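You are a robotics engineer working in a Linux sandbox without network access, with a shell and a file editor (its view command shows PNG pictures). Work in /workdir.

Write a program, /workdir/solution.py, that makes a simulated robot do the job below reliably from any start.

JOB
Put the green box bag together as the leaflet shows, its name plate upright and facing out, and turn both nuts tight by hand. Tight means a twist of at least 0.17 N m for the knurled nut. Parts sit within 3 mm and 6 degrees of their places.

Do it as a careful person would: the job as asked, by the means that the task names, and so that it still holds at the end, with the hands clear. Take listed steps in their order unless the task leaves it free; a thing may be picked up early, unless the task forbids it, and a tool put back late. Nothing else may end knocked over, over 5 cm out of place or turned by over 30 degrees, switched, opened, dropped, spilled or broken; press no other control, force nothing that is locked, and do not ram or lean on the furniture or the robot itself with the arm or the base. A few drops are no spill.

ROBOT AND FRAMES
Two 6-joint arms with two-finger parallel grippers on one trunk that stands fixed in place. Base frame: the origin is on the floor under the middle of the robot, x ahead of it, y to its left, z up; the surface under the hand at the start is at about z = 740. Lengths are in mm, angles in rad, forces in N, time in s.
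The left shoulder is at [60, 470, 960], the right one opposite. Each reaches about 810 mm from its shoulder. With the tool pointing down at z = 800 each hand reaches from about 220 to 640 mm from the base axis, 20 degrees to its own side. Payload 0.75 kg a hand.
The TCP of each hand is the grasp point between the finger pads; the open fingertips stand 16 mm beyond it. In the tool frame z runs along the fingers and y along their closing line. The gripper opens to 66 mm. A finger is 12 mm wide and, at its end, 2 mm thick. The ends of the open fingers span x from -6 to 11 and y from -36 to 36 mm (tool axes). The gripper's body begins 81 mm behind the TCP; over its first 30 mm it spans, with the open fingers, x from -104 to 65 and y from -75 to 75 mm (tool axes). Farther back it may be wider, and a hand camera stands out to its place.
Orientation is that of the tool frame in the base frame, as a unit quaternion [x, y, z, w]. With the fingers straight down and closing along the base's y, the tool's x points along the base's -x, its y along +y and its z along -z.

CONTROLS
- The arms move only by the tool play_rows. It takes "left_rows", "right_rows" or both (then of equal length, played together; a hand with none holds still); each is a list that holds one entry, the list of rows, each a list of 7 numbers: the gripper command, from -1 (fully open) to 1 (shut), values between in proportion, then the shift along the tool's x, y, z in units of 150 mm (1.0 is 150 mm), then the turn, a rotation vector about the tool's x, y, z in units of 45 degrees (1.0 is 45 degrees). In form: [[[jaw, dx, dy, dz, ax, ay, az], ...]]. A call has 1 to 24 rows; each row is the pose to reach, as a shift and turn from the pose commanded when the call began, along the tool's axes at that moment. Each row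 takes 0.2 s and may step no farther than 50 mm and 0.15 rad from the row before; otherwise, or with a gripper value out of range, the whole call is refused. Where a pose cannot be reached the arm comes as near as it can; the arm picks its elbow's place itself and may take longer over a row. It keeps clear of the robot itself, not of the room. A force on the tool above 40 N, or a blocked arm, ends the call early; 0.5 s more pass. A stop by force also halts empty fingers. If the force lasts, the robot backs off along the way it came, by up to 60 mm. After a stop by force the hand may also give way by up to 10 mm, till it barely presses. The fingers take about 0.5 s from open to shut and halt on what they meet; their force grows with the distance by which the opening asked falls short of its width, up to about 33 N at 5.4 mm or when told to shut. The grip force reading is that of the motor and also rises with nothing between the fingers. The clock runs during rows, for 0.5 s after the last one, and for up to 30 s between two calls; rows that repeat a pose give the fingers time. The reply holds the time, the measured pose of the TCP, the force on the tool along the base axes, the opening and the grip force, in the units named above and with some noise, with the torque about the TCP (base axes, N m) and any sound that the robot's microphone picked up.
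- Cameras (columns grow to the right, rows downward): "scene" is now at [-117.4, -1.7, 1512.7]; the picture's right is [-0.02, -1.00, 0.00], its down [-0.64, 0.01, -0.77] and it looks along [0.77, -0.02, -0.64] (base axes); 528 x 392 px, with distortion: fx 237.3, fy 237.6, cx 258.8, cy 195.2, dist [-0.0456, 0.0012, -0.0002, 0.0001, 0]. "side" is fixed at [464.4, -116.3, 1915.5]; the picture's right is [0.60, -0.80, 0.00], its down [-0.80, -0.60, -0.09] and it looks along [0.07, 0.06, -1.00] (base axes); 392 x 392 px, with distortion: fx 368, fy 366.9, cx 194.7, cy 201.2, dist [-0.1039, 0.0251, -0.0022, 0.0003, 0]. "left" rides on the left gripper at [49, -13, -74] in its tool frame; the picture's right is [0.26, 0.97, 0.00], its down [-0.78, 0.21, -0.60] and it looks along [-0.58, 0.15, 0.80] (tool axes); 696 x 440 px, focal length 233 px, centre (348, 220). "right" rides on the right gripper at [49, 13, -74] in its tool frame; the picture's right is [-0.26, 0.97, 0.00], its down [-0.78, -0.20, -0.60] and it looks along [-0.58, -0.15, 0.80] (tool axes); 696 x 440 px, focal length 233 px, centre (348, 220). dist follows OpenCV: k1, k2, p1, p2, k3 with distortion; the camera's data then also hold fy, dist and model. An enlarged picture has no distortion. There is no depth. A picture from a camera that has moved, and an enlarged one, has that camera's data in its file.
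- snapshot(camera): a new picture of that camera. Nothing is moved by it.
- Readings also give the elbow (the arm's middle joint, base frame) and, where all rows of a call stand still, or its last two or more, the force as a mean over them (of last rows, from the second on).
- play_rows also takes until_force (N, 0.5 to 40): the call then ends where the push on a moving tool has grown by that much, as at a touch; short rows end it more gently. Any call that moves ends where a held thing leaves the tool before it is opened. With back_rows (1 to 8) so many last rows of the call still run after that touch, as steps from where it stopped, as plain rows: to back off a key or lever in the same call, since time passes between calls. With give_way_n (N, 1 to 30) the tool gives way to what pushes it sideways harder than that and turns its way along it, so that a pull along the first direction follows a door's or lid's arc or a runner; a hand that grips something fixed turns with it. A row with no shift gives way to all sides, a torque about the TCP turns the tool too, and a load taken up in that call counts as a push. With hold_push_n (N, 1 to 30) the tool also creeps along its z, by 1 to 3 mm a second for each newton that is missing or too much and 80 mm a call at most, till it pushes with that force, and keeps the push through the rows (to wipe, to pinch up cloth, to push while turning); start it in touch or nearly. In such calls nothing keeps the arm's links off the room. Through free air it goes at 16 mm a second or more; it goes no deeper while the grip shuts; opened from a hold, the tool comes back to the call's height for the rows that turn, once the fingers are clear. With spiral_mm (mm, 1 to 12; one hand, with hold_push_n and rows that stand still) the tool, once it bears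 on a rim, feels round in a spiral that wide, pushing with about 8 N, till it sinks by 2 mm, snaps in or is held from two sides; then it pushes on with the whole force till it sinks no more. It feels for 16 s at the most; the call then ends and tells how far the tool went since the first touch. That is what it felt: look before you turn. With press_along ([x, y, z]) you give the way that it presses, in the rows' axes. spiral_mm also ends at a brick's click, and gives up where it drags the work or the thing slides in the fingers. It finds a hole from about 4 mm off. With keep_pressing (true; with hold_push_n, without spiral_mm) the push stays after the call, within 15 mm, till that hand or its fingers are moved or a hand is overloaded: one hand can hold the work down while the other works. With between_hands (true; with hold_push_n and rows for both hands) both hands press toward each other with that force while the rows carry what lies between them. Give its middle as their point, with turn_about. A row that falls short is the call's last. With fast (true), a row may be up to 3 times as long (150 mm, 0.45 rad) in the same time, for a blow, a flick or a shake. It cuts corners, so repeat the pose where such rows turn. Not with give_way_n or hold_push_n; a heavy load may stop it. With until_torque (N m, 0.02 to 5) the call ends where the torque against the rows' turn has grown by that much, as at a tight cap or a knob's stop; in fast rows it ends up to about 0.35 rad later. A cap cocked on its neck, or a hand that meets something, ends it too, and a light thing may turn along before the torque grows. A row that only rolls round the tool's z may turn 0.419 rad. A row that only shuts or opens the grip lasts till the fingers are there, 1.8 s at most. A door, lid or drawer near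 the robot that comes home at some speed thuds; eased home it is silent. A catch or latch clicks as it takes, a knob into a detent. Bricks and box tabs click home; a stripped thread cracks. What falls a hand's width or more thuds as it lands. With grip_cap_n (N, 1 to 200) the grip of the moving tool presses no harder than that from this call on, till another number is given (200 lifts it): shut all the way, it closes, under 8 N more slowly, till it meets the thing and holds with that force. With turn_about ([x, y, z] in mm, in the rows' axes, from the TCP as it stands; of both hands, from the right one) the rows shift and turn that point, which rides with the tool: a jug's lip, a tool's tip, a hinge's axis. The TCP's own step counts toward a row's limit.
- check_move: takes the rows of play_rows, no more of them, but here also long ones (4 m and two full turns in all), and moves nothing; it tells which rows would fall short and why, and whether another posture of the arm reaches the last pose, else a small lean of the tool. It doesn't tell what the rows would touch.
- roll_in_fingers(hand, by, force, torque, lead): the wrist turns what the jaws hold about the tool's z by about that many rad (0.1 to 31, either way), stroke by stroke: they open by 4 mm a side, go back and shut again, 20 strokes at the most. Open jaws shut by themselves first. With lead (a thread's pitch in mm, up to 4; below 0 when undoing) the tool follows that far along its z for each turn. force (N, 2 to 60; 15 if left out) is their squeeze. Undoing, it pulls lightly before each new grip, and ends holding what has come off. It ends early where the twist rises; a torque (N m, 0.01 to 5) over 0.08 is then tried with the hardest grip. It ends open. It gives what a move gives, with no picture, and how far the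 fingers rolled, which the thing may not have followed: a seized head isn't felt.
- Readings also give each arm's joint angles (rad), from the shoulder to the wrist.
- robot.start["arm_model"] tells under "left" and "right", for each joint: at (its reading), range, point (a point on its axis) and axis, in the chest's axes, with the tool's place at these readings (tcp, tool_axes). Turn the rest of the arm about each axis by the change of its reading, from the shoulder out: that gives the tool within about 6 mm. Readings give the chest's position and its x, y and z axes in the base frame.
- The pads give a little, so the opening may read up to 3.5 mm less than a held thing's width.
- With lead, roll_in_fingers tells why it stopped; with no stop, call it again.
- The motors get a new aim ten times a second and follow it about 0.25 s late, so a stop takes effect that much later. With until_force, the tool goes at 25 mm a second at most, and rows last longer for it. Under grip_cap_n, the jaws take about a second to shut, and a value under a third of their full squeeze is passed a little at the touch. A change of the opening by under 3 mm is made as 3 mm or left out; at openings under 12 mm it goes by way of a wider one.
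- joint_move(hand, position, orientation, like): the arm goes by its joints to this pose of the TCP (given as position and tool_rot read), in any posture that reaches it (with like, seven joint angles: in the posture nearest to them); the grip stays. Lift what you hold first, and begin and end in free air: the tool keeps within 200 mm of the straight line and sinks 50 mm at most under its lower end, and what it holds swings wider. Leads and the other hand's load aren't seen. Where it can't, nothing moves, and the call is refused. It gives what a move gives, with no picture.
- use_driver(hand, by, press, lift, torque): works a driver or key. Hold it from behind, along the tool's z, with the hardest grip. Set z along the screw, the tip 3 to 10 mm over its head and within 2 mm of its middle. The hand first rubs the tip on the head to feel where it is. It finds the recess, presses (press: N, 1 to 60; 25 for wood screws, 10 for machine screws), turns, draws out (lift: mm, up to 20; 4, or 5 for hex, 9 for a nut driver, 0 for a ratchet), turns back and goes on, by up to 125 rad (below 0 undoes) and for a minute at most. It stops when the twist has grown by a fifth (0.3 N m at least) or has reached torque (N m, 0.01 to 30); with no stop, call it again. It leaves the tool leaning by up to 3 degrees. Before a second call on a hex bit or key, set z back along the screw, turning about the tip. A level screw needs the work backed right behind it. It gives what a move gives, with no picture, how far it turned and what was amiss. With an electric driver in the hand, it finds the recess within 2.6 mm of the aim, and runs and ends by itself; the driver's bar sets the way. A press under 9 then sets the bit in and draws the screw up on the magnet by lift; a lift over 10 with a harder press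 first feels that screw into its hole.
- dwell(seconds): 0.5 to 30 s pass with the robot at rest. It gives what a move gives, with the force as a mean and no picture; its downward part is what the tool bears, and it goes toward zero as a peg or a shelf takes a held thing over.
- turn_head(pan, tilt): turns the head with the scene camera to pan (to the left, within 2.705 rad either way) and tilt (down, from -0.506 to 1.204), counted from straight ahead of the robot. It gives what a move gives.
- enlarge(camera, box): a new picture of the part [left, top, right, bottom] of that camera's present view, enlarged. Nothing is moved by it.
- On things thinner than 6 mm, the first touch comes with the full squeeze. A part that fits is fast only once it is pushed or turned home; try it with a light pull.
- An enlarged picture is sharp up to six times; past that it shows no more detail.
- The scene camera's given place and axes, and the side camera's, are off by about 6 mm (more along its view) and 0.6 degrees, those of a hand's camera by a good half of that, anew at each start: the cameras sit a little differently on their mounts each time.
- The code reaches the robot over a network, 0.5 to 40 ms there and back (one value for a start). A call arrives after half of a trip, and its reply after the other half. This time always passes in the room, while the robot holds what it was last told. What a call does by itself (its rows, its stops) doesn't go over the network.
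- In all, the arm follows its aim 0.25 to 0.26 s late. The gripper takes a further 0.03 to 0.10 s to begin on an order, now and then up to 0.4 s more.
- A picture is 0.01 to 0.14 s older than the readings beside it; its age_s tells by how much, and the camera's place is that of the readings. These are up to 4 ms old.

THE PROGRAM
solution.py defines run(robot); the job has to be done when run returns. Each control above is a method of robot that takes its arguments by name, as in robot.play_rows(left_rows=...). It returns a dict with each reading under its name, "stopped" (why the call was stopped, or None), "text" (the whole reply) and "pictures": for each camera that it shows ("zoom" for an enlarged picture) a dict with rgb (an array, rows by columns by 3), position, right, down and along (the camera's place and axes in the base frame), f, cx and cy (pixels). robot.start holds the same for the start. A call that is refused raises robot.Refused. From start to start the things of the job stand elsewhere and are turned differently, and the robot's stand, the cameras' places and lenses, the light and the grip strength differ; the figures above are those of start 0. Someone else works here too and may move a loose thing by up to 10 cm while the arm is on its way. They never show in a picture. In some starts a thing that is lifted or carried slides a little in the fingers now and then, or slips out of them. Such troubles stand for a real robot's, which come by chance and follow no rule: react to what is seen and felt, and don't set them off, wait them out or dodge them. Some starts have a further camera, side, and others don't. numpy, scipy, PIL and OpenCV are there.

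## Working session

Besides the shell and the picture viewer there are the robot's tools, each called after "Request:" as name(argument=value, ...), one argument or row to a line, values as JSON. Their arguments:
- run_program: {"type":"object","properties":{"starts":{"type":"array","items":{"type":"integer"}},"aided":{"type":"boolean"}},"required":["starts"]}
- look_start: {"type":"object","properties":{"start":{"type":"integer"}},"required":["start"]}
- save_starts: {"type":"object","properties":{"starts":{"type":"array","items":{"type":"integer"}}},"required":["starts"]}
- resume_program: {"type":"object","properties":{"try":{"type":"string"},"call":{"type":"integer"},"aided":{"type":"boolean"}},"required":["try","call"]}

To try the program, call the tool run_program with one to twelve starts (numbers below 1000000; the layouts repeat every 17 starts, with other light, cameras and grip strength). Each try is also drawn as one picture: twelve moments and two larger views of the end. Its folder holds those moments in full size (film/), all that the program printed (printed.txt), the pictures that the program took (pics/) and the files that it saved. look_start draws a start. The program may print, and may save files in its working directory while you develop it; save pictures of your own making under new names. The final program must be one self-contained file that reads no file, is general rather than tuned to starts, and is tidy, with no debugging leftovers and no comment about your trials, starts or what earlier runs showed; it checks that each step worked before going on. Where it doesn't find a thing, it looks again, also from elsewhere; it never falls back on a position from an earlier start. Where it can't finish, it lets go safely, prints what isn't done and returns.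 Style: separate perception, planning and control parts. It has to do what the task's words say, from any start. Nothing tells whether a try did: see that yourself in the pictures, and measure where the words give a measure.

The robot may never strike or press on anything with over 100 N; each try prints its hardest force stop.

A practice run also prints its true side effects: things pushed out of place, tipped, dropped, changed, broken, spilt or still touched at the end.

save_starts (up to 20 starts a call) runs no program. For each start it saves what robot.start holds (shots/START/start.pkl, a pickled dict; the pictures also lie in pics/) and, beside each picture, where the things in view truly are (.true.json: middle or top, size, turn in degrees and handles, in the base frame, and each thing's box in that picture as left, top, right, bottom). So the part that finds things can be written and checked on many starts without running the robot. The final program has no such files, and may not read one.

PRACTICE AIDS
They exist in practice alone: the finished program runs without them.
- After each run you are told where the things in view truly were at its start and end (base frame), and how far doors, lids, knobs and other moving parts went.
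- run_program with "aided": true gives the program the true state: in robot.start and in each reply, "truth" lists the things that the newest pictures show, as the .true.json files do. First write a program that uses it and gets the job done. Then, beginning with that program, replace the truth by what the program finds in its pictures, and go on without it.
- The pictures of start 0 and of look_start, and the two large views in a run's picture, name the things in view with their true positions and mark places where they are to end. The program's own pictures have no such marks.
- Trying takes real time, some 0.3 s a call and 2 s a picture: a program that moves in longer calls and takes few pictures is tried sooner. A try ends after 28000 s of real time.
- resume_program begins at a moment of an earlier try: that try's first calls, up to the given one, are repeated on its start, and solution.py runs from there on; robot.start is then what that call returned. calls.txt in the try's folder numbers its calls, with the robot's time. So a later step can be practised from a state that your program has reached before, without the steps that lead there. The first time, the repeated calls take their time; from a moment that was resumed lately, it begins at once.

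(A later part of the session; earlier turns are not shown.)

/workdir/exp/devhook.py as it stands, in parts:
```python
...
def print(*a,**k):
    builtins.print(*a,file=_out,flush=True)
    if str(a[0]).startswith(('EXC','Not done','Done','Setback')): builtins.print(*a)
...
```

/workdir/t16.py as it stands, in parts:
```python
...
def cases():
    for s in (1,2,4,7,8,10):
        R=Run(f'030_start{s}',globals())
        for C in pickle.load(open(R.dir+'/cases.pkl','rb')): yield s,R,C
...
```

```bash
cd /workdir && sed -n 200,400p src/l_hands.py; cat src/m_job.py
```

```text
    def after_touch(self):
        self.world.shake("bag", spread(0.8, 0, 0, 0.3))
        self.world.shake(self.part, np.array([0.3, 0.1, 0.3, 0.005, 0.015, 0.005]), self.arm.tool @ pose(PAD))

    def _stages(self, corner):
        seat = seat_of(self.world, self.part)
        return [self.hand.tool_for(seat @ stage) for stage in lead_in(self.part, self.turned, corner)]

    def _steadiness(self, corner):
        """A stroke is steadiest when the shoulder keeps sinking and the elbow is well bent."""
        first, last = (self.world.joints_for(self.hand.name, tool) for tool in self._stages(corner)[:2])
        return min(last[1] - first[1], 0.005) / 0.01 + 2 * min(first[2], 1.0)

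    def _sinks_to(self, tool, pace, slack):
        self.arm.line(tool, pace=pace)
        corners = self.hand.underside()
        return (apply(self.arm.tool, corners) - apply(tool, corners))[:, 2].mean() < slack

    def _engage(self):
        """Brings the part a little way in; tells whether it went."""
        corner = max(box(BOTH, BOTH, (0,))[:, :2], key=self._steadiness)
        self.line_up(lambda: self._stages(corner))
        went = all(self._sinks_to(tool, 1.5, 4.0) for tool in self._stages(corner)[1:])
        self.after_touch()
        if went:
            self.sight()
        return went and self.height() < lead_in(self.part, self.turned, corner)[-1][2, 3] + 4.5

    def _slide_home(self):
        """Takes the part down as far as the fingers have room; tells whether it went."""
        last = Planner(self.world, self.part).release_height(self.hand.name, self.tool(0), self.hand.grip.parting)
        last = self.fit.entry / 3 if last is None else last
        heights = np.arange(last, max(self.fit.entry - 25, last + 1), 22)[::-1]
        return all(self._sinks_to(self.tool(height), 5, 6.0) for height in heights)

    def run(self):
        hand, planner = self.hand, Planner(self.world, self.part)
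        carry = planner.seating(hand.name, hand.grip, self.world.relative(self.part, hand.name))
        carry = carry if carry.hand else planner.seating(hand.name, hand.grip)
        if not carry.hand:
            raise Setback(f"the {hand.name} hand can't bring the {self.part} to its place")
        self.turned = carry.goal
        self.arm.travel(self.tool(self.fit.entry + 20))
        for _ in range(4):
            self.sight()
            if self._engage() and self._slide_home():
                hand.release(hand.grip.parting)
                self.world.put(self.part, SEATS[self.part], spread(0.7, 1.5, 0.7, 0.5), "bag")
                return hand.withdraw(self.part)
            self.after_touch()
            self.arm.line(self.tool(self.fit.entry + 15))
        raise Setback(f"the {self.part} doesn't go in")


# =============================================================================
# Control: the nuts
# =============================================================================

STROKE, NUT_OPENING = 5.6, 37.0
STROKE_SINKS = THREAD_PITCH * STROKE / (2 * np.pi)
SNUG, ENOUGH_TWIST, TIGHT = 0.08, 0.22, 0.34  # N m as read, of which about 0.03 is the wrist's own friction


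def wound_back(world, hand, tool):
    """The turn about the upright that puts the wrist, with the tool pointing down, at the start of a stroke."""
    return pose(axes=rot_z(STROKE / 2 - SIDE[hand] * world.joints_for(hand, tool)[5]))


class ThreadStart(Insertion):
    """Sets the nut that a hand holds on its stud, and gives it its first turn."""

    def _takes(self):
        self.line_up(lambda: [self.tool(self.fit.entry + 3), self.tool(0)])
        self.arm.line(self.tool(self.fit.entry - 4), pace=1.5)
        turned = self.height() < self.fit.entry - 0.3 and self.arm.roll(STROKE, STROKE_SINKS, until_torque=SNUG)
        self.after_touch()
        self.sight()
        return turned and self.height() < self.fit.entry - 1.3

    def run(self):
        self.turned = wound_back(self.world, self.hand.name, self.tool(0))
        self.arm.travel(self.tool(self.fit.entry + 20))
        for _ in range(3):
            self.sight()
            if self._takes():
                height = self.height()
                self.arm.rise(3)
                self.hand.release(NUT_OPENING)
                return self.world.put(self.part, raised(SEATS[self.part], height), spread(0.3, 1, 0.3, 0.1), "bag")
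            self.arm.roll(self.arm.rolled_to(-STROKE / 2), -STROKE_SINKS)
            self.arm.line(self.tool(self.fit.entry + 15))
        raise Setback(f"the thread doesn't take the {self.part}")


class NutTurning:
    """Turns a nut that is on its stud."""

    def __init__(self, hand, nut):
        self.hand, self.nut, self.arm, self.world = hand, nut, hand.arm, hand.world
        self.light, self.firm = (Grip(kind_of(nut).pinches[0], 0.0, False, on_axis) for on_axis in (True, False))

    def _tool(self, grip):
        place = self.world.place(self.nut)
        return place @ wound_back(self.world, self.hand.name, place @ grip.tool) @ grip.tool

    def _look(self):
        """Brass hardly shows on brass; the nut's place also follows from the parts round it."""
        self.world.shake("bag", spread(1.5, 0, 0, 0.7))
        near = [self.nut.replace("nut", "washer"), "handle", "rim"]
        if not self.hand.eyes.look(self.hand.name, [self.nut], also=near):
            self.hand.see("bag")

    def _get_round(self, grip):
        """Brings the open fingers down round the nut."""
        self.arm.open_to(NUT_OPENING)
        self.arm.settle(raised(self._tool(grip), 22), FINGER_TIP[:4], -UP, 1.0)
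        self.arm.sink(self._tool(grip))

    def come(self):
        if self.hand.at_home():
            self.arm.travel(raised(self._tool(self.firm), 45))
            self._look()
            self._get_round(self.firm)

    def _take_anew(self, grip, force, aside, deeper):
        """Opens, winds the wrist back, and takes the nut by its knurl, within so much aside and so much deeper."""
        self.arm.open_to(NUT_OPENING)
        self.arm.roll(self.arm.rolled_to(-STROKE / 2), step=0.41)
        for attempt in range(4):
            self._look()
            x, y, z = (inverse(self.arm.tool) @ self._tool(grip))[:3, 3]
            if abs(x) < aside + 0.5 * attempt and abs(y) < 3.5 and -deeper < z < 2.5:
                self.arm.shut(force)
                break
            self._get_round(grip)
        if not self.hand.holds(grip):
            raise Setback(f"the {self.hand.name} hand has no proper hold of the {self.nut}")

    def _let_go(self):
        self.arm.open_to(NUT_OPENING)
        self.hand.withdraw(self.nut)

    def run_down(self):
        """Turns the nut lightly, stroke by stroke, until it bears on its washer."""
        self.come()
        for _ in range(12):
            self._take_anew(self.light, TURNING_GRIP, 3.0, 5.5)
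            free = self.arm.roll(STROKE, STROKE_SINKS, until_torque=SNUG)
            self.world.local[self.nut] = raised(self.world.local[self.nut], -STROKE_SINKS * (1 if free else 0.5))
            self.world.shake(self.nut, spread(0, 0.4, 0, 0))
            if not free and self.world.local[self.nut][2, 3] < SEATS[self.nut][2, 3] + 2.8:
                return self._let_go()
        raise Setback(f"the {self.nut} doesn't run down")

    def _turn_firmly(self):
        """Turns on in small steps until the nut is tight or the fingers slip; returns the twists on the way."""
        self._take_anew(self.firm, FULL_GRIP, 1.3, 3.8)
        twists, turned = [0.0], 0.0
        while turned < 1.2 and twists[-1] < TIGHT and (max(twists) < ENOUGH_TWIST or twists[-1] > max(twists) - 0.1):
            step = 0.035 if twists[-1] > 0.13 else 0.07
            self.arm.roll(step)
            twists, turned = twists + [self.arm.twist], turned + step
        self.arm.unwind()
        return np.array(twists)

    def tighten(self):
        """The twist may rise and fall before the nut is home, so only a high one is believed at once. A grip that is
        too weak for that has to give enough twist several times over."""
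        stalls = 0
        for _ in range(14):
            twists = self._turn_firmly()
            stalls = stalls + 1 if (twists[1:] + twists[:-1]).max() / 2 >= ENOUGH_TWIST else 0
            if twists[-1] >= TIGHT or stalls == 4:
                return self._let_go()
        raise Setback(f"the {self.nut} doesn't get tight")


# =============================================================================
# The job
# =============================================================================

WORK_PLACE = pose((264, 12, TABLE), rot_z(-90 * DEG))
VIEWS = (((300, 230, 1040), -35), ((420, 300, 1020), -85), ((330, 90, 1020), 10))
ATTEMPTS = 6


def in_work_place(name, place):
    points = apply(inverse(WORK_PLACE) @ place, kind_of(name).shape.cloud)
    return (np.abs(points[:, :2]) < (165, 95)).all(1).any()


class Job:
    def __init__(self, robot):
        self.world = World(np.eye(4))
        self.link = Link(robot, self.world)
        self.link.call("turn_head", pan=0.0, tilt=0.8)
        scene = self.link.call("snapshot", camera="scene")["pictures"]["scene"]
        self.eyes = Eyes(self.link, self.world, dict(robot.start["pictures"], scene=scene))
        self.world.put("scene camera", self.eyes.whole["scene"].given, spread(6, 6, 0.6, 0.6))
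        self.hands = {name: Hand(self.link, self.world, self.eyes, name) for name in HANDS}
        self.tried = []

    # --- finding things -------------------------------------------------------------------------------------

    def look_round(self, wanted=None):
        """Looks at the table from above with each free hand, until a wanted thing is found."""
        for hand in self.hands.values():
            side = SIDE[hand.name]
            for place, yaw in VIEWS:
                if not hand.part and not (wanted and self.world.knows(wanted)):
                    hand.arm.travel(pose(np.multiply(place, (1, side, 1)), pointing_down(side * yaw * DEG, 10 * DEG)))
                    self.eyes.look_about(hand.name)
            hand.park()

    def survey(self):
        for hand in self.hands.values():
            hand.arm.jump(HOME[hand.name])
        self.eyes.review_table()
        self.look_round()

    def locate(self, name):
        """Brings the whole table up to date, and makes sure of the bag and of one part."""
        world = self.world
        self.eyes.review_table()
        for wanted in ("bag", name):
            if not world.knows(wanted):
                self.look_round(wanted)
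            if not world.knows(wanted):
                raise Setback(f"the {wanted} isn't found")
        twin = name.replace("1", "2")
        if name != twin and all(world.knows(one) and world.parent[one] is None for one in (name, twin)):
            if world.place(name)[1, 3] < world.place(twin)[1, 3]:
                world.swap(name, twin)

    # --- moving things --------------------------------------------------------------------------------------

    def _holder_of(self, name):
        return next((hand for hand in self.hands.values() if hand.part == name), None)

    def _take(self, name, carry):
        if not carry.hand:
            raise Setback(f"no way is found to move the {name}")
        self.tried.append((carry.hand, carry.grip))
        self.hands[carry.hand].take(name, carry.grip)
        self.tried.clear()
        return self.hands[carry.hand]

    def _planner(self, name):
        """A grip that has failed twice isn't tried again."""
        return Planner(self.world, name, [one for one in self.tried if self.tried.count(one) > 1])

    def _move(self, name, carry):
        hand = self._take(name, carry)
        hand.set_down(carry.goal)
        hand.park()

    def bring_bag(self):
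        """Clears the place where both arms reach well, and sets the bag there."""
        world = self.world
        self.locate("bag")
        if self._holder_of("bag"):
            self._holder_of("bag").set_down(WORK_PLACE)
            return self.clear_hands()
        off = step_between(world.place("bag"), WORK_PLACE)
        if norm(off[:3]) < 25 and abs(off[5]) < 8 * DEG:
            return
        for name in world.things():
            if name in SEATS and not world.in_bag(name) and in_work_place(name, world.place(name)):
                planner, saved = self._planner(name), world.snapshot()
                world.local["bag"] = WORK_PLACE
                carry = planner.relay(in_work_place)
                world.restore(saved)
                self._move(name, carry)
        self._move("bag", self._planner("bag").to_one_of([WORK_PLACE]))

    def pick_up(self, name):
        """Takes a part in a grip that can seat it, if need be by way of another place on the table."""
        carry = self._planner(name).to_seat(self.world.place(name))
        if not carry.hand:
            self._move(name, self._planner(name).relay())
            carry = self._planner(name).to_seat(self.world.place(name))
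        return self._take(name, carry)

    def clear_hands(self):
        for hand in self.hands.values():
            hand.back_off()

    # --- the steps ------------------------------------------------------------------------------------------

    def _height_in_bag(self, name, camera):
        """How far above its seat a camera shows a part, or None if it doesn't show it there."""
        seen = self.eyes.look(camera, ["bag", name], None if camera == "scene" else self.eyes.outline([name]))
        return self.world.local[name][2, 3] - SEATS[name][2, 3] if name in seen else None

    def check_seated(self, name, hand):
        """Makes sure that a part is down in its seat, and presses it there if it sticks."""
        world = self.world
        for _ in range(3):
            near = None if hand.at_home() else self._height_in_bag(name, hand.name)
            hand.park()
            height = self._height_in_bag(name, "scene")
            if height is None and near is None:
                world.shake(name, spread(0.5, 9, 2, 0))
                height = self._height_in_bag(name, "scene")
            height = near if height is None else height
            if height is None:
                world.forget(name)
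                raise Setback(f"the {name} isn't in its place")
            if height < 2.8:
                return
            hand.press_on(name, [fit_of(name).top], 12.0)
            world.put(name, SEATS[name], spread(0.7, 1.5, 0.7, 0.5), "bag")
            hand.withdraw(name)
        raise Setback(f"the {name} sticks above its place")

    def _nearer_hand(self, name):
        return self.hands["left" if seat_of(self.world, name)[1, 3] > 0 else "right"]

    def fit(self, name):
        self.locate(name)
        hand = self._holder_of(name)
        if not self.world.in_bag(name):
            hand = hand or self.pick_up(name)
            (ThreadStart if name in NUTS else Insertion)(hand).run()
        hand = hand or self._nearer_hand(name)
        if name in NUTS:
            NutTurning(hand, name).run_down()
            hand.park()
        else:
            self.check_seated(name, hand)

    def tighten(self, nut):
        """One hand turns the nut, while the other keeps the bag from turning along."""
        self.locate(nut)
        hand = self._nearer_hand(nut)
        helper, turning = self.hands[other(hand.name)], NutTurning(hand, nut)
        turning.come()
        helper.steady_bag(nut)
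        turning.tighten()
        helper.arm.open_to(WIDEST)
        helper.withdraw("handle")
        self.clear_hands()

    def persist(self, step, *arguments):
        for attempt in range(ATTEMPTS):
            try:
                if attempt:
                    self.clear_hands()
                return step(*arguments)
            except Setback as setback:
                print(f"Setback: {setback}")
        raise Setback("no attempts are left")

    def run(self):
        self.persist(self.survey)
        self.persist(self.bring_bag)
        for name in SEATS:
            self.persist(self.fit, name)
        for nut in NUTS:
            self.persist(self.tighten, nut)


def run(robot):
    Job(robot).run()
```

```bash
cd /workdir && cat t16.py t18.py dev.py exp/devhook.py exp/droplab.py; cat mk.sh; ls exp runs | head -80
```

```text
from dev import *
load_src(globals(),'i')
def cases():
    for s in (1,2,4,7,8,10):
        R=Run(f'030_start{s}',globals())
        for C in pickle.load(open(R.dir+'/cases.pkl','rb')): yield s,R,C
if __name__=='__main__':
    ims=[]
    for s,R,C in cases():
        if C['name'].split()[0] in sys.argv[2:]:
            a=R.data(C['call']+3)[1]['rgb'];a=cv2.resize(a,(264,196),interpolation=cv2.INTER_AREA)
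            b=cv2.resize(R.data(C['views'][0]['call'])[1]['rgb'],(310,196),interpolation=cv2.INTER_AREA) if C['views'] else np.zeros((196,310,3),np.uint8)
            im=np.hstack([a,b]);cv2.putText(im,f"{s} {C['name']} t{C['truth']['tilt']}",(4,14),0,.5,(255,255,0),1);ims.append(im)
    sheet(ims,cols=int(sys.argv[1]))
from t16 import *
def setup(R,C):
    w=World(np.eye(4));w.restore(C['snap']);views=[];pics=[]
    w.joints=dict(C['joints']);w.gap=dict(C['gap'])
    for c in (1,2,3):
        p=R.picture(C['call']+c);p.joints,p.gap=dict(w.joints),dict(w.gap);views.append(Evidence(p,w))
    for V in C['views']:
        w.joints=dict(V['joints']);w.gap=dict(V['gap']);p=R.picture(V['call']);p.joints,p.gap=dict(w.joints),dict(w.gap);views.append(Evidence(p,w))
    return w,views
def draw(view,shape,place,size=(264,196)):
    p=view.picture;im=np.clip(p.smooth,0,255).astype(np.uint8).copy()
    idx=shape.edges_seen_from(apply(inverse(place),view.eye[:3,3]))[0];px=p.pixels(view.eye,apply(place,shape.at[idx]))
    c=(px.min(0)+px.max(0))/2;r=max((px.max(0)-px.min(0)).max()*0.65,25);sc=size[1]/2/r
    M=np.array([[sc,0,size[1]/2-sc*c[0]],[0,sc,size[1]/2-sc*c[1]]]);im=cv2.warpAffine(im,M,(size[1],size[1]),flags=cv2.INTER_CUBIC)
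    dots(im,px[::2]*sc+M[:,2],(0,255,255),1,0.6);return im
if __name__=='__main__':
    ims=[]
    for s,R,C in cases():
        if C['name'].split()[0] not in sys.argv[2:]: continue
        t=time.time();w,views=setup(R,C);t1=time.time()
        S=PoseSearch(C['name'],views[2:],C['at'][:3,3]);B=S.best();P=B[0]
        err=S.middles(P)-C['truth']['centre']
        print(s,C['name'],S.score(B),'err',err.round(0),'tilt',round(np.degrees(np.arccos(P[2,2]))),C['truth']['tilt'],f'{t1-t:.1f} {time.time()-t1:.1f}s')
        im=np.hstack([draw(v,S.shape,P) for v in (views[2],views[-1])]);cv2.putText(im,f"{s} {C['name']}",(4,14),0,.5,(255,255,0),1);ims.append(im)
    sheet(ims,cols=int(sys.argv[1]))
import glob,json,pickle,sys,time,os
import numpy as np, cv2
from PIL import Image
np.set_printoptions(precision=2,suppress=True,linewidth=170)
def load_src(g,upto='y'):
    for f in sorted(glob.glob('/workdir/src/*.py')):
        if os.path.basename(f)[0]<=upto: exec(compile(open(f).read(),f,'exec'),g)
def rundir(run): return glob.glob(f'/workdir/runs/{run}' if '_' in run else f'/workdir/runs/{run}_*')[0]
def picdata(run,n):
    f=n if isinstance(n,str) else glob.glob(rundir(run)+f'/pics/{n:03d}_*.png')[0]
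    d=json.load(open(f[:-4]+'.json'));d['rgb']=np.array(Image.open(f).convert('RGB'));return d
def dots(im,px,col,scale,r=1.0):
    for p in px: cv2.circle(im,tuple(int(round(v*16)) for v in np.clip((p+.5)*scale-.5,-999,9999)),int(16*r),col,-1,cv2.LINE_AA,4)
def overlay(world,picture,names,scale=1.5,rot=True,text=''):
    im=cv2.resize(np.clip(picture.smooth,0,255).astype(np.uint8),None,fx=scale,fy=scale,interpolation=cv2.INTER_CUBIC)
    for n in names:
        if n not in world.local: continue
        e=world.edges(picture,n)
        if not len(e): continue
        s,x=e.profiles(4);good=(s*np.exp(-.5*(x/1.4)**2)).max(1)>0.15
        dots(im,e.pixels[good],(0,255,255),scale);dots(im,e.pixels[~good],(255,0,255),scale)
    if rot and picture.camera!='scene camera': im=np.ascontiguousarray(im[::-1,::-1])
    cv2.putText(im,text,(4,14),0,.5,(255,255,0),1)
    return im
def sheet(ims,out='/workdir/pics/m.png',cols=2):
    w=max(i.shape[1] for i in ims);h=max(i.shape[0] for i in ims)
    M=np.zeros((h*((len(ims)+cols-1)//cols),w*cols,3),np.uint8)
    for k,i in enumerate(ims): M[k//cols*h:k//cols*h+i.shape[0],k%cols*w:k%cols*w+i.shape[1]]=i
    Image.fromarray(M).save(out)
def layout(s):
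    T={}
    for f in glob.glob(f'/workdir/shots/{s%17}/pics/*.true.json'):
        for t in json.load(open(f))['things']: T[(t['name'],tuple(t['centre']))]=t
    return list(T.values())
class Run:
    """logged run: pictures by call number, measurements"""
    def __init__(s,run,g):
        s.dir=rundir(run);s.g=g;d=pickle.load(open(s.dir+'/dev.pkl','rb'));s.log=d['log'];s.meas=d['meas']
        s.calls=[k for k,(n,a,r) in enumerate(s.log) if n in('snapshot','enlarge')]
        s.files=[f for f in sorted(glob.glob(s.dir+'/pics/*.png'),key=lambda f:int(os.path.basename(f).split('_')[0])) if not os.path.basename(f).startswith('000_')]
        s.files=s.files[len(s.files)-len(s.calls):]
    def data(s,call):
        call=max(c for c in s.calls if c<=call);n,a,r=s.log[call];d=dict(list(r['pictures'].values())[0])
        d['rgb']=np.array(Image.open(s.files[s.calls.index(call)]).convert('RGB'));return a['camera'],d
    def picture(s,call): return s.g['Picture'](*s.data(call))
    def world(s,m,after=False):
        M=s.meas[m];w=s.g['World'](np.eye(4));st=M['before']
        w.restore((M['after'] if after else st[:3])+(np.diag(st[3].astype(float)) if st[3].ndim==1 else st[3].astype(float),));w.joints=dict(M['joints']);w.gap=dict(M['gap']);w.shapes['lining']=s.g['lining_shape'](round(M.get('lw',61),1));return w
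    def show(s,m,scale=1.0,after=True,names=None):
        M=s.meas[m];return overlay(s.world(m,after),s.picture(M['call']),names or [M['name']],scale,text=f"m{m} c{M['call']} {M['name']} {M['share']}"[:34])


import pickle,time,sys,os,traceback
np.set_printoptions(precision=2,suppress=True,linewidth=160)
import builtins
_out=open('log.txt','w')
def print(*a,**k):
    builtins.print(*a,file=_out,flush=True)
    if str(a[0]).startswith(('EXC','Not done','Done','Setback')): builtins.print(*a)
LOG=[];MEAS=[];T0=time.time()
class Tap:
    def __init__(s,r): s._r=r;s.start=r.start;s.Refused=r.Refused;LOG.append(('start',{},r.start))
    def __getattr__(s,name):
        def f(**k):
            r=getattr(s._r,name)(**k);Tap.N+=1;LOG.append((name,k,r))
            if r.get('stopped'): print('  STOP',Tap.N,name,r['stopped'])
            t=r.get('text','')
            for l in t.split('\n'):
                if 'sound' in l.lower() or 'hear' in l.lower() or 'thud' in l or 'click' in l: print('  SOUND',Tap.N,l[:200])
            return r
        return f
Tap.N=0
_measure=World.measure
def measure_(self,picture,name):
    before=self.snapshot();j=dict(self.joints);g=dict(self.gap);a=self.relative(picture.camera,name)
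    share=_measure(self,picture,name);b=self.relative(picture.camera,name)
    d=step_between(np.eye(4),inverse(a)@b)*[1,1,1,57.3,57.3,57.3]
    if share is not None:
        MEAS.append(dict(call=Tap.N,name=name,share=share,before=before[:3]+(np.diag(before[3]).astype(np.float32),),after=self.snapshot()[:3],joints=j,gap=g,lw=float(self.shapes['lining'].high[1]*2)))
        print(f'   m{len(MEAS)-1} c{Tap.N} {picture.camera[:-7]} f{picture.f:.0f} {name} {share:.2f}',' '.join(f'{x:.1f}' for x in d))
    return share
World.measure=measure_
def _trace(cls,name,show=lambda s,a,r:''):
    fn=getattr(cls,name)
    def w(s,*a,**k):
        n=Tap.N;t=time.process_time()
        r=fn(s,*a,**k);print(f'{" " if cls is not Job else "== "}{name} c{n}-{Tap.N} {time.process_time()-t:.0f}s',show(s,a,r));return r
    setattr(cls,name,w)
_trace(Arm,'settle',lambda s,a,r:f"{r} miss {np.array(s.miss(*a[:3]))} sag {(s.sag*1000).round()}")
_trace(Hand,'take',lambda s,a,r:f"{a[0]} {s.name} lean {a[1].lean/DEG:.0f} gap {s.arm.gap} off {step_between(inverse(a[1].tool),s.world.relative(s.name,a[0]))*[1,1,1,57.3,57.3,57.3]}")
for _n in ('set_down','press_on','steady_bag'): _trace(Hand,_n,lambda s,a,r:f"{s.name} F {s.link.last[s.name+'_ft_force']}")
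_trace(Insertion,'_engage',lambda s,a,r:f"{r} height {s.height():.1f}")
_trace(Insertion,'_sinks_to',lambda s,a,r:f"{r} {np.array(s.arm.miss(a[0],s.hand.underside(),-UP))} Fz {s.hand.link.last[s.hand.name+'_ft_force'][2]}")
_trace(ThreadStart,'_takes',lambda s,a,r:f"{r} height {s.height():.1f}")
_trace(NutTurning,'_take_anew',lambda s,a,r:f"nut {s.world.local[s.nut][2,3]-125:.1f} in hand {s.world.relative(s.hand.name,s.nut)[:3,3]} gap {s.arm.gap} bag {s.world.place('bag')[:2,3]} {yaw_of(s.world.place('bag'))/DEG:.1f}")
_trace(NutTurning,'_turn_firmly',lambda s,a,r:f"in hand {s.world.relative(s.hand.name,s.nut)[:3,3]} gap {s.arm.gap} "+' '.join(f"{x*100:.0f}" for x in r))
_trace(Arm,'press',lambda s,a,r:f"{r} {s.link.last[s.hand+'_ft_force']} q-c {((s.world.joints[s.hand]-s.command)*1000).round()}")
_trace(Job,'_height_in_bag',lambda s,a,r:f"{a[1]} {r if r is None else round(r,1)}")
_score=Overview.score;SC=[]
def score_(s,b): r=_score(s,b);SC.append(r);return r
Overview.score=score_
_gone=Eyes._gone
def gone_(s,p,n): r=_gone(s,p,n);SC[-1]=f"{n[:2]}{SC[-1]*100:.0f}";return r
Eyes._gone=gone_
def _sc(s,a,r):
    t=' '.join(SC);SC.clear();return t+f" unknown {[n for n in THINGS if not s.world.knows(n)]}"
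_trace(Eyes,'review_table',_sc)
for _n in ('survey','bring_bag','fit','tighten'): _trace(Job,_n,lambda s,a,r:f"{a} t={time.time()-T0:.0f} clock {s.link.last.get('clock')} "+(str(step_between(SEATS[a[0]],s.world.relative('bag',a[0]))*[1,1,1,57.3,57.3,57.3]) if a else ''))
PLAY=[];_play=Arm._play
def play_(s,commands,**k):
    q0=s.world.joints[s.hand];c0=s.command
    try: _play(s,commands,**k)
    finally: PLAY.append(dict(call=Tap.N,hand=s.hand,q0=q0,c0=c0,commands=np.array(commands),q=s.world.joints[s.hand],side=s.side.copy(),sag=s.sag.copy(),by=sys._getframe(1).f_code.co_name,load=s.world.riding_on(s.hand)))
Arm._play=play_
STATES=[];RESUME=None
_persist=Job.persist
def persist_(job,step,*a):
    w=job.world
    if a and not any(x.part for x in job.hands.values()): STATES.append(dict(call=Tap.N,tag=('' if step==job.fit else 'tighten ')+a[0],snap=w.snapshot(),joints=dict(w.joints),gap=dict(w.gap),
        arms={h:(x.arm.command,x.arm.opening,x.arm.sag,x.arm.side) for h,x in job.hands.items()},
        whole={c:{k:v for k,v in p.__dict__.items() if k!='smooth'} for c,p in job.eyes.whole.items()}))
    return _persist(job,step,*a)
Job.persist=persist_
def resumed(robot):
    S=RESUME;Tap.N=S['call'];LOG.extend([('none',{},{})]*S['call'])
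    job=Job.__new__(Job);w=job.world=World(np.eye(4));w.restore(S['snap']);w.joints=dict(S['joints']);w.gap=dict(S['gap'])
    job.link=Link(robot,w);e=job.eyes=Eyes.__new__(Eyes);e.link,e.world,e.whole=job.link,w,{}
    for c,d in S['whole'].items(): e.whole[c]=Picture.__new__(Picture);e.whole[c].__dict__.update(d)
    job.hands={h:Hand(job.link,w,e,h) for h in HANDS}
    for h,x in job.hands.items(): x.arm.command,x.arm.opening,x.arm.sag,x.arm.side=S['arms'][h]
    names=list(SEATS);job.tried=[]
    steps=[(job.fit,n,n) for n in names]+[(job.tighten,n,'tighten '+n) for n in NUTS];tags=[x[2] for x in steps]
    for f,n,_ in steps[tags.index(S['tag']):tags.index(S['until'])+1]: job.persist(f,n)
_run=run
def run(robot):
    try: (resumed if RESUME else _run)(Tap(robot))
    except Exception as e: print("EXC",repr(e),[f"{f.name}:{f.lineno}" for f in traceback.extract_tb(e.__traceback__) if f.name!="w"])
    finally:
        for _,_,r in LOG:
            for p in (r.get('pictures') or {}).values(): p.pop('rgb',None)
        pickle.dump(dict(log=LOG,meas=MEAS,play=PLAY,states=STATES),open('dev.pkl','wb'))

import random
def drop_on_way(hand,goal,frac):
    arm=hand.arm
    cmds=arm._commands(arm._paced(Surroundings(arm.world,arm.hand).route(goal,arm.gap),30))
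    k=max(1,int(frac*len(cmds)));first=max(0,k-12)
    if first: arm._play(cmds[:first])
    part=cmds[first:k+2];rows=arm._rows(part);jaw=1-2*min(arm.gap+9,WIDEST)/WIDEST
    for r in rows[arm.hand+'_rows'][0][k-1-first:]: r[0]=jaw
    arm.opening=min(arm.gap+9,WIDEST)
    arm.link.call('play_rows',**rows);arm.command=part[-1]
    at=arm.world.tool_at(arm.hand,cmds[k-1])@arm.world.relative(arm.hand,hand.part)
    print('DROP',hand.part,f'{k}/{len(cmds)}',at[:3,3]-[0,0,TABLE])
    return at
TRUE={'lining':'bag lining','divider':'divider','mirror':'mirror panel','plate':'name plate','rim':'bag rim','handle':'handle','washer':'washer','nut':'nut'}
def lab(robot):
    job=Job(robot);w=job.world;e=job.eyes
    job.persist(job.survey);job.persist(job.bring_bag)
    for f in FITS.values(): f.hosts=('bag',)
    rng=random.Random(int(abs(w.place('holder')[0,3])*100))
    for name in ('mirror','plate','divider 1','divider 2','nut 1','nut 2','washer 1','washer 2','rim','handle','lining'):
        try:
            e.review_table()
            if not w.knows(name): print('SKIP',name);continue
            pl=job._planner(name);carry=pl.to_seat(w.place(name))
            if not carry.hand:
                p=pl._feasible_picks(w.place(name))
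                if not p: print('SKIP2',name);continue
                carry=Carry(0,p[0][1],p[0][2],np.eye(4))
            hand=job._take(name,carry)
            goal=hand.tool_for(raised(seat_of(w,name),fit_of(name).entry+20)@carry.goal)
            if room_in_joints(w.joints_for(hand.name,goal))<0: goal=pose((330,150*SIDE[hand.name],hand.arm.tool[2,3]),hand.arm.tool[:3,:3])
            at=drop_on_way(hand,goal,rng.uniform(0,0.85))
            w.forget(name);hand.release(hand.arm.opening);hand.arm.rise(60);hand.arm.open_to(WIDEST);hand.park()
            c0=Tap.N
            for ys in ((-20, 520), (-520, 20)): e.picture("scene", np.vstack([box((215, 750), ys, (TABLE,)), box((720,), ys, (TABLE + 90,))]), 0)
            T=[t for r in LOG[-2:] for t in r[2].get('truth',[]) if TRUE[name.split()[0]] in t['name']]
            t=min(T,key=lambda t:norm(np.array(t['centre'][:2])-at[:2,3]));c=np.array(t['centre'])
            print('LIES',name,c-[0,0,TABLE],t['yaw'],'tilt',t['tilt'],t['foot_top_z'],'moved',round(norm(c[:2]-at[:2,3])),'call',c0)
            r=max(t['size'])/2+10;pts=c+box((-r,r),(-r,r),(0,))
            e.picture('scene',pts,10)
            views=[]
            for hn in sorted(HANDS,key=lambda h:-SIDE[h]*c[1]):
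                around=Surroundings(w,hn)
                tools=[pose(c+[0,0,60+r*0.9],pointing_down(y*DEG,0))@shift(15,0,0) for y in range(0,360,30)]
                costs=[around.cost(x,WIDEST) for x in tools]
                if min(costs)<np.inf:
                    h=job.hands[hn];h.arm.travel(tools[int(np.argmin(costs))]);e.picture(hn,pts,15);views.append(dict(call=Tap.N,hand=hn,joints=dict(w.joints),gap=dict(w.gap),snap=w.snapshot()));h.park();break
            CASES.append(dict(name=name,at=at,truth=t,call=c0,views=views,snap=w.snapshot(),joints=dict(w.joints),gap=dict(w.gap)))
        except Setback as s:
            print('Setback',name,s);job.clear_hands()
            for h in job.hands.values():
                if h.part: w.forget(h.part);h.release(WIDEST)
        except ValueError as s: print('Setback: lost',name,s)
CASES=[]
def _run(robot):
    try: lab(robot)
    finally: pickle.dump(CASES,open('cases.pkl','wb'))
#!/bin/bash
# mk.sh LASTLETTER extra files...
u=$1; shift
fs=$(for f in src/*.py; do b=$(basename $f); [[ "${b:0:1}" < "$u" || "${b:0:1}" == "$u" ]] && echo $f; done)
cat $fs "$@" > solution.py; python3 -m py_compile solution.py
exp:
devhook.py
droplab.py
e1.py
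e2.py
e3.py
e4.py
e5.py
e6.py
e7.py
lib0.py
lib1.py
models0.py
nut1.py
nutlab.py
resume.py
strip.py

runs:
002_start0
003_start0
004_start0
005_start0
006_start13
006_start3
007_start0
007_start3
008_start3
009_start13
009_start14
009_start16
009_start2
009_start5
009_start8
010_start0
011_start3
012_start3
013_start3
014_start3
015_start3
016_start3
017_start3
018_start3
018_start5
019_start5
020_start5
021_start5
022_start5
023_start5
024_start5
025_start5
026_start5
027_start5
028_start1
028_start10
028_start11
028_start12
028_start15
028_start17
028_start18
028_start3
028_start4
028_start6
028_start7
028_start9
029_start0
029_start13
029_start3
029_start6
030_start1
030_start10
030_start2
030_start4
030_start7
030_start8
```

```bash
cd /workdir; cat res.py log.sh v.py ed.py
```

```text
# res.py RUN tag [until]: builds a solution that resumes there
import sys,pickle,base64,zlib,subprocess
from dev import rundir
d=pickle.load(open(rundir(sys.argv[1])+'/dev.pkl','rb'))
S=[s for s in d['states'] if s['tag']==sys.argv[2]][0];S['until']=sys.argv[3] if len(sys.argv)>3 else 'nut 2'
open('exp/resume.py','w').write('import zlib,base64\nRESUME=pickle.loads(zlib.decompress(base64.b64decode(%r)))\n'%base64.b64encode(zlib.compress(pickle.dumps(S))))
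subprocess.run('./mk.sh m '+' '.join(sys.argv[4:])+' exp/devhook.py exp/resume.py',shell=True);print(rundir(sys.argv[1]),'call',S['call'])
#!/bin/bash
# log.sh RUN [from-pattern] : compact log without measurements
f=$(ls -d runs/$1*|head -1)/log.txt
grep -v "^   m" $f | grep -v "^ *[~^]*$" | cut -c1-${2:-170} | sed -E 's/ +/ /g'
# v.py RUN cols scale m12 c34 ...   (m: measurement overlay after; b: before; c: plain picture at call)
from dev import *
load_src(globals(),'i');R=Run(sys.argv[1],globals());sc=float(sys.argv[3]);ims=[]
for a in sys.argv[4:]:
    n=int(a[1:])
    if a[0]=='c': ims.append(overlay(R.world(0),R.picture(n),[],sc,text=a))
    elif a[0]=='a':
        c=R.meas[n]['call'];ms=[k for k,M in enumerate(R.meas) if M['call']==c];ims.append(R.show(ms[-1],sc,True,[R.meas[k]['name'] for k in ms]))
    else: ims.append(R.show(n,sc,a[0]=='m'))
sheet(ims,cols=int(sys.argv[2]))
def sub(f,a,b):
    f=f if '/' in f else __import__('glob').glob(f'/workdir/src/{f}*')[0]
    s=open(f).read(); assert s.count(a)==1,(f,a,s.count(a)); open(f,'w').write(s.replace(a,b))
```

```bash
cd /workdir && python3 - <<'E'
from t16 import *
for s,R,C in cases():
    t=C['truth'];print(s,C['name'],(C['at'][:3,3]-[0,0,740]).round(),'->',(np.array(t['centre'])-[0,0,740]).round(),'yaw',t['yaw'],'tilt',t['tilt'],len(C['views']))
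E
python3 t18.py 3 mirror nut washer
```

```text
1 mirror [344.  67. 136.] -> [353. 168.  31.] yaw -96.0 tilt 90 1
1 plate [443. 156.  68.] -> [430. 166.  22.] yaw -102.0 tilt 0 1
1 divider 1 [328.  91. 175.] -> [355.  53.   5.] yaw 27.0 tilt 90 1
1 divider 2 [437. 182.  54.] -> [386. 291.   6.] yaw -157.0 tilt 90 1
1 nut 1 [324. 166. 138.] -> [267. 158.  12.] yaw 108.0 tilt 86 1
1 nut 2 [ 366. -200.   35.] -> [ 365. -200.   11.] yaw -113.0 tilt 0 1
1 washer 1 [ 319. -167.   74.] -> [ 296. -195.    4.] yaw -94.0 tilt 0 1
1 washer 2 [438. -61.  66.] -> [471. -67.   4.] yaw -49.0 tilt 0 1
1 rim [ 453. -313.   45.] -> [ 449. -332.   17.] yaw -90.0 tilt 0 1
1 handle [ 604. -391.   60.] -> [ 588. -381.   36.] yaw -52.0 tilt 0 1
1 lining [391.  12. 128.] -> [471.  32.  30.] yaw -87.0 tilt 90 0
2 mirror [465. 221.  86.] -> [454. 216.  50.] yaw -93.0 tilt 6 1
2 plate [461. 151.  66.] -> [446. 151.  22.] yaw -92.0 tilt 1 1
2 divider 1 [402. 179.  47.] -> [411. 113.   6.] yaw -168.0 tilt 90 1
2 nut 1 [346.  24. 152.] -> [345.  24.  12.] yaw -11.0 tilt 86 1
2 nut 2 [ 335. -165.   76.] -> [ 260. -196.   12.] yaw 102.0 tilt 86 1
2 washer 1 [ 398. -177.   61.] -> [ 439. -184.    4.] yaw 80.0 tilt 0 1
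2 washer 2 [ 460. -119.   46.] -> [ 484. -151.    4.] yaw -154.0 tilt 0 1
2 rim [ 414. -164.  102.] -> [ 405. -197.   14.] yaw -74.0 tilt 5 1
2 handle [ 349. -131.  136.] -> [ 319. -131.   10.] yaw 75.0 tilt 96 1
2 lining [592. 170.  51.] -> [586. 160.  48.] yaw 85.0 tilt 0 0
4 mirror [445. 257.  63.] -> [444. 257.  50.] yaw -99.0 tilt 4 1
4 plate [433. 188.  65.] -> [432. 192.  22.] yaw -99.0 tilt 7 1
4 divider 1 [386. 167.  52.] -> [318. 190.   5.] yaw -103.0 tilt 90 1
4 divider 2 [444. 233.  54.] -> [408. 215.  15.] yaw 173.0 tilt 90 1
4 nut 1 [363. 227.  41.] -> [371. 235.  11.] yaw -10.0 tilt 0 1
4 nut 2 [289. 198.  65.] -> [371. 235.  11.] yaw -10.0 tilt 0 1
4 washer 1 [514.  51.  37.] -> [527.  46.   4.] yaw -64.0 tilt 180 0
4 washer 2 [311. -62. 175.] -> [325. -56.   4.] yaw 127.0 tilt 180 1
4 rim [416. -68. 101.] -> [425. -91.   3.] yaw -84.0 tilt 0 1
4 handle [ 350. -138.   91.] -> [ 372. -136.   40.] yaw 84.0 tilt 2 1
4 lining [467. 119.  63.] -> [506. 152.  48.] yaw 36.0 tilt 0 1
7 divider 1 [457. 123.  68.] -> [418. 117.   5.] yaw -59.0 tilt 90 1
7 divider 2 [449.  70.  56.] -> [486.  39.  27.] yaw -56.0 tilt 90 1
7 nut 2 [431. 165.  55.] -> [489. 172.  12.] yaw 3.0 tilt 163 1
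7 washer 1 [ 395. -120.  110.] -> [ 417. -113.    4.] yaw 140.0 tilt 0 1
7 washer 2 [358. -83. 139.] -> [368. -81.   4.] yaw -26.0 tilt 0 1
7 rim [ 360. -105.  135.] -> [ 370. -137.    7.] yaw -90.0 tilt 6 1
7 handle [493. -86. 127.] -> [ 487. -137.   15.] yaw 0.0 tilt 102 1
7 lining [287.  49. 164.] -> [375. 117.  41.] yaw 88.0 tilt 75 1
8 mirror [481. 104. 121.] -> [475. 101.  50.] yaw -91.0 tilt 0 1
8 plate [420.   6.  73.] -> [434.  31.  13.] yaw -62.0 tilt 58 1
8 divider 1 [351.  94. 152.] -> [368.  25.   5.] yaw 22.0 tilt 90 1
8 divider 2 [386.  57. 118.] -> [368.  25.   5.] yaw 22.0 tilt 90 1
8 nut 1 [323. 147. 151.] -> [315. 135.  12.] yaw 76.0 tilt 163 1
8 nut 2 [378.  89.  91.] -> [387.  68.  11.] yaw 15.0 tilt 0 1
8 washer 1 [ 382. -173.   49.] -> [ 371. -192.    4.] yaw -97.0 tilt 0 1
8 washer 2 [ 259. -237.   28.] -> [ 251. -266.    4.] yaw -101.0 tilt 0 1
8 rim [ 428. -134.   48.] -> [ 431. -171.    3.] yaw -79.0 tilt 0 1
8 handle [ 550. -232.   51.] -> [ 557. -284.   36.] yaw 87.0 tilt 0 1
8 lining [485.  71.  74.] -> [519.  80.  51.] yaw 90.0 tilt 8 0
10 mirror [515. 226. 113.] -> [548. 221.  15.] yaw -103.0 tilt 106 1
10 plate [500. 158.  68.] -> [483. 171.  22.] yaw -105.0 tilt 1 1
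10 divider 1 [477. 218.  90.] -> [434. 195.  14.] yaw 162.0 tilt 84 1
10 divider 2 [401.  69.  84.] -> [365.  66.   5.] yaw -47.0 tilt 90 1
10 nut 1 [292. 188.  55.] -> [206. 141.  12.] yaw 128.0 tilt 86 1
10 washer 1 [291.  73. 174.] -> [307. 105.   4.] yaw -39.0 tilt 0 1
10 washer 2 [ 387. -203.   33.] -> [ 389. -214.    4.] yaw 102.0 tilt 0 1
10 rim [383. -83. 182.] -> [378. -95.   3.] yaw 42.0 tilt 0 1
10 handle [346. -93.  62.] -> [ 359. -148.   15.] yaw 149.0 tilt 94 1
10 lining [322.   1. 183.] -> [330.  -3.  54.] yaw -80.0 tilt 5 1
1 mirror [0.57 0.56 0.52 0.51] err [ 5. -7.  0.] tilt 90 90 2.0 1.5s
1 nut 1 [2.22 2.17 2.16] err [ 4. -7.  1.] tilt 11 86 1.6 0.7s
1 nut 2 [2.24 2.17] err [ 1. -8.  2.] tilt 6 0 1.6 0.6s
1 washer 1 [1.85 1.76 1.66 1.64] err [ 1. -7.  3.] tilt 166 0 1.6 0.8s
1 washer 2 [1.91 1.89 1.8  1.78] err [ 2. -8.  3.] tilt 164 0 1.7 0.8s
2 mirror [0.56 0.52 0.5  0.43] err [11.  8. -6.] tilt 7 6 2.1 1.1s
2 nut 1 [1.35 1.29 1.28] err [9. 8. 3.] tilt 24 86 1.6 0.7s
2 nut 2 [2.05 2.01 1.94] err [6. 6. 4.] tilt 28 86 1.5 0.7s
2 washer 1 [1.88 1.85 1.73 1.71] err [9. 7. 3.] tilt 162 0 1.5 0.6s
2 washer 2 [1.9  1.88 1.79 1.78] err [8. 6. 3.] tilt 165 0 1.5 0.8s
4 mirror [0.39 0.38 0.38 0.36] err [-9.  4. -3.] tilt 5 4 2.0 1.3s
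4 nut 1 [1.85 1.8  1.68] err [-9.  6.  2.] tilt 8 0 1.7 0.7s
4 nut 2 [0.34 0.33 0.33 0.32] err [ 55. -60.   5.] tilt 70 0 1.8 0.7s
4 washer 1 [1.05 1.05 1.04 1.04] err [-114.  142.    7.] tilt 131 180 1.3 0.4s
4 washer 2 [0.93 0.92 0.91 0.89] err [-8.  3.  3.] tilt 165 180 1.4 0.7s
7 nut 2 [2.29 2.26 2.25] err [ 5. -5.  3.] tilt 18 163 1.7 0.6s
7 washer 1 [1.74 1.69 1.67 1.6 ] err [ 2. -7.  1.] tilt 174 0 1.4 0.6s
7 washer 2 [1.59 1.57 1.56 1.51] err [ 2. -6.  5.] tilt 151 0 1.5 0.6s
8 mirror [0.48 0.47 0.45 0.44] err [ 6.  8. -6.] tilt 2 0 2.1 1.2s
8 nut 1 [1.56 1.54 1.4 ] err [4. 6. 7.] tilt 14 163 1.6 0.7s
8 nut 2 [1.96 1.76 1.73] err [3. 6. 2.] tilt 6 0 1.7 0.6s
8 washer 1 [1.87 1.85 1.75 1.72] err [5. 6. 4.] tilt 158 0 1.4 0.6s
8 washer 2 [1.91 1.81 1.74 1.74] err [5. 5. 3.] tilt 166 0 1.3 0.6s
10 mirror [1.2  1.18 0.95 0.92] err [ 9. -7. -0.] tilt 74 106 1.9 1.0s
10 nut 1 [0.94 0.94 0.92 0.91] err [ 5. -7.  3.] tilt 24 86 1.4 0.7s
10 washer 1 [1.8  1.79 1.78 1.78] err [ 62. -22.   7.] tilt 131 0 1.4 0.9s
10 washer 2 [1.88 1.85 1.79 1.75] err [ 3. -8.  4.] tilt 159 0 1.2 0.6s
```

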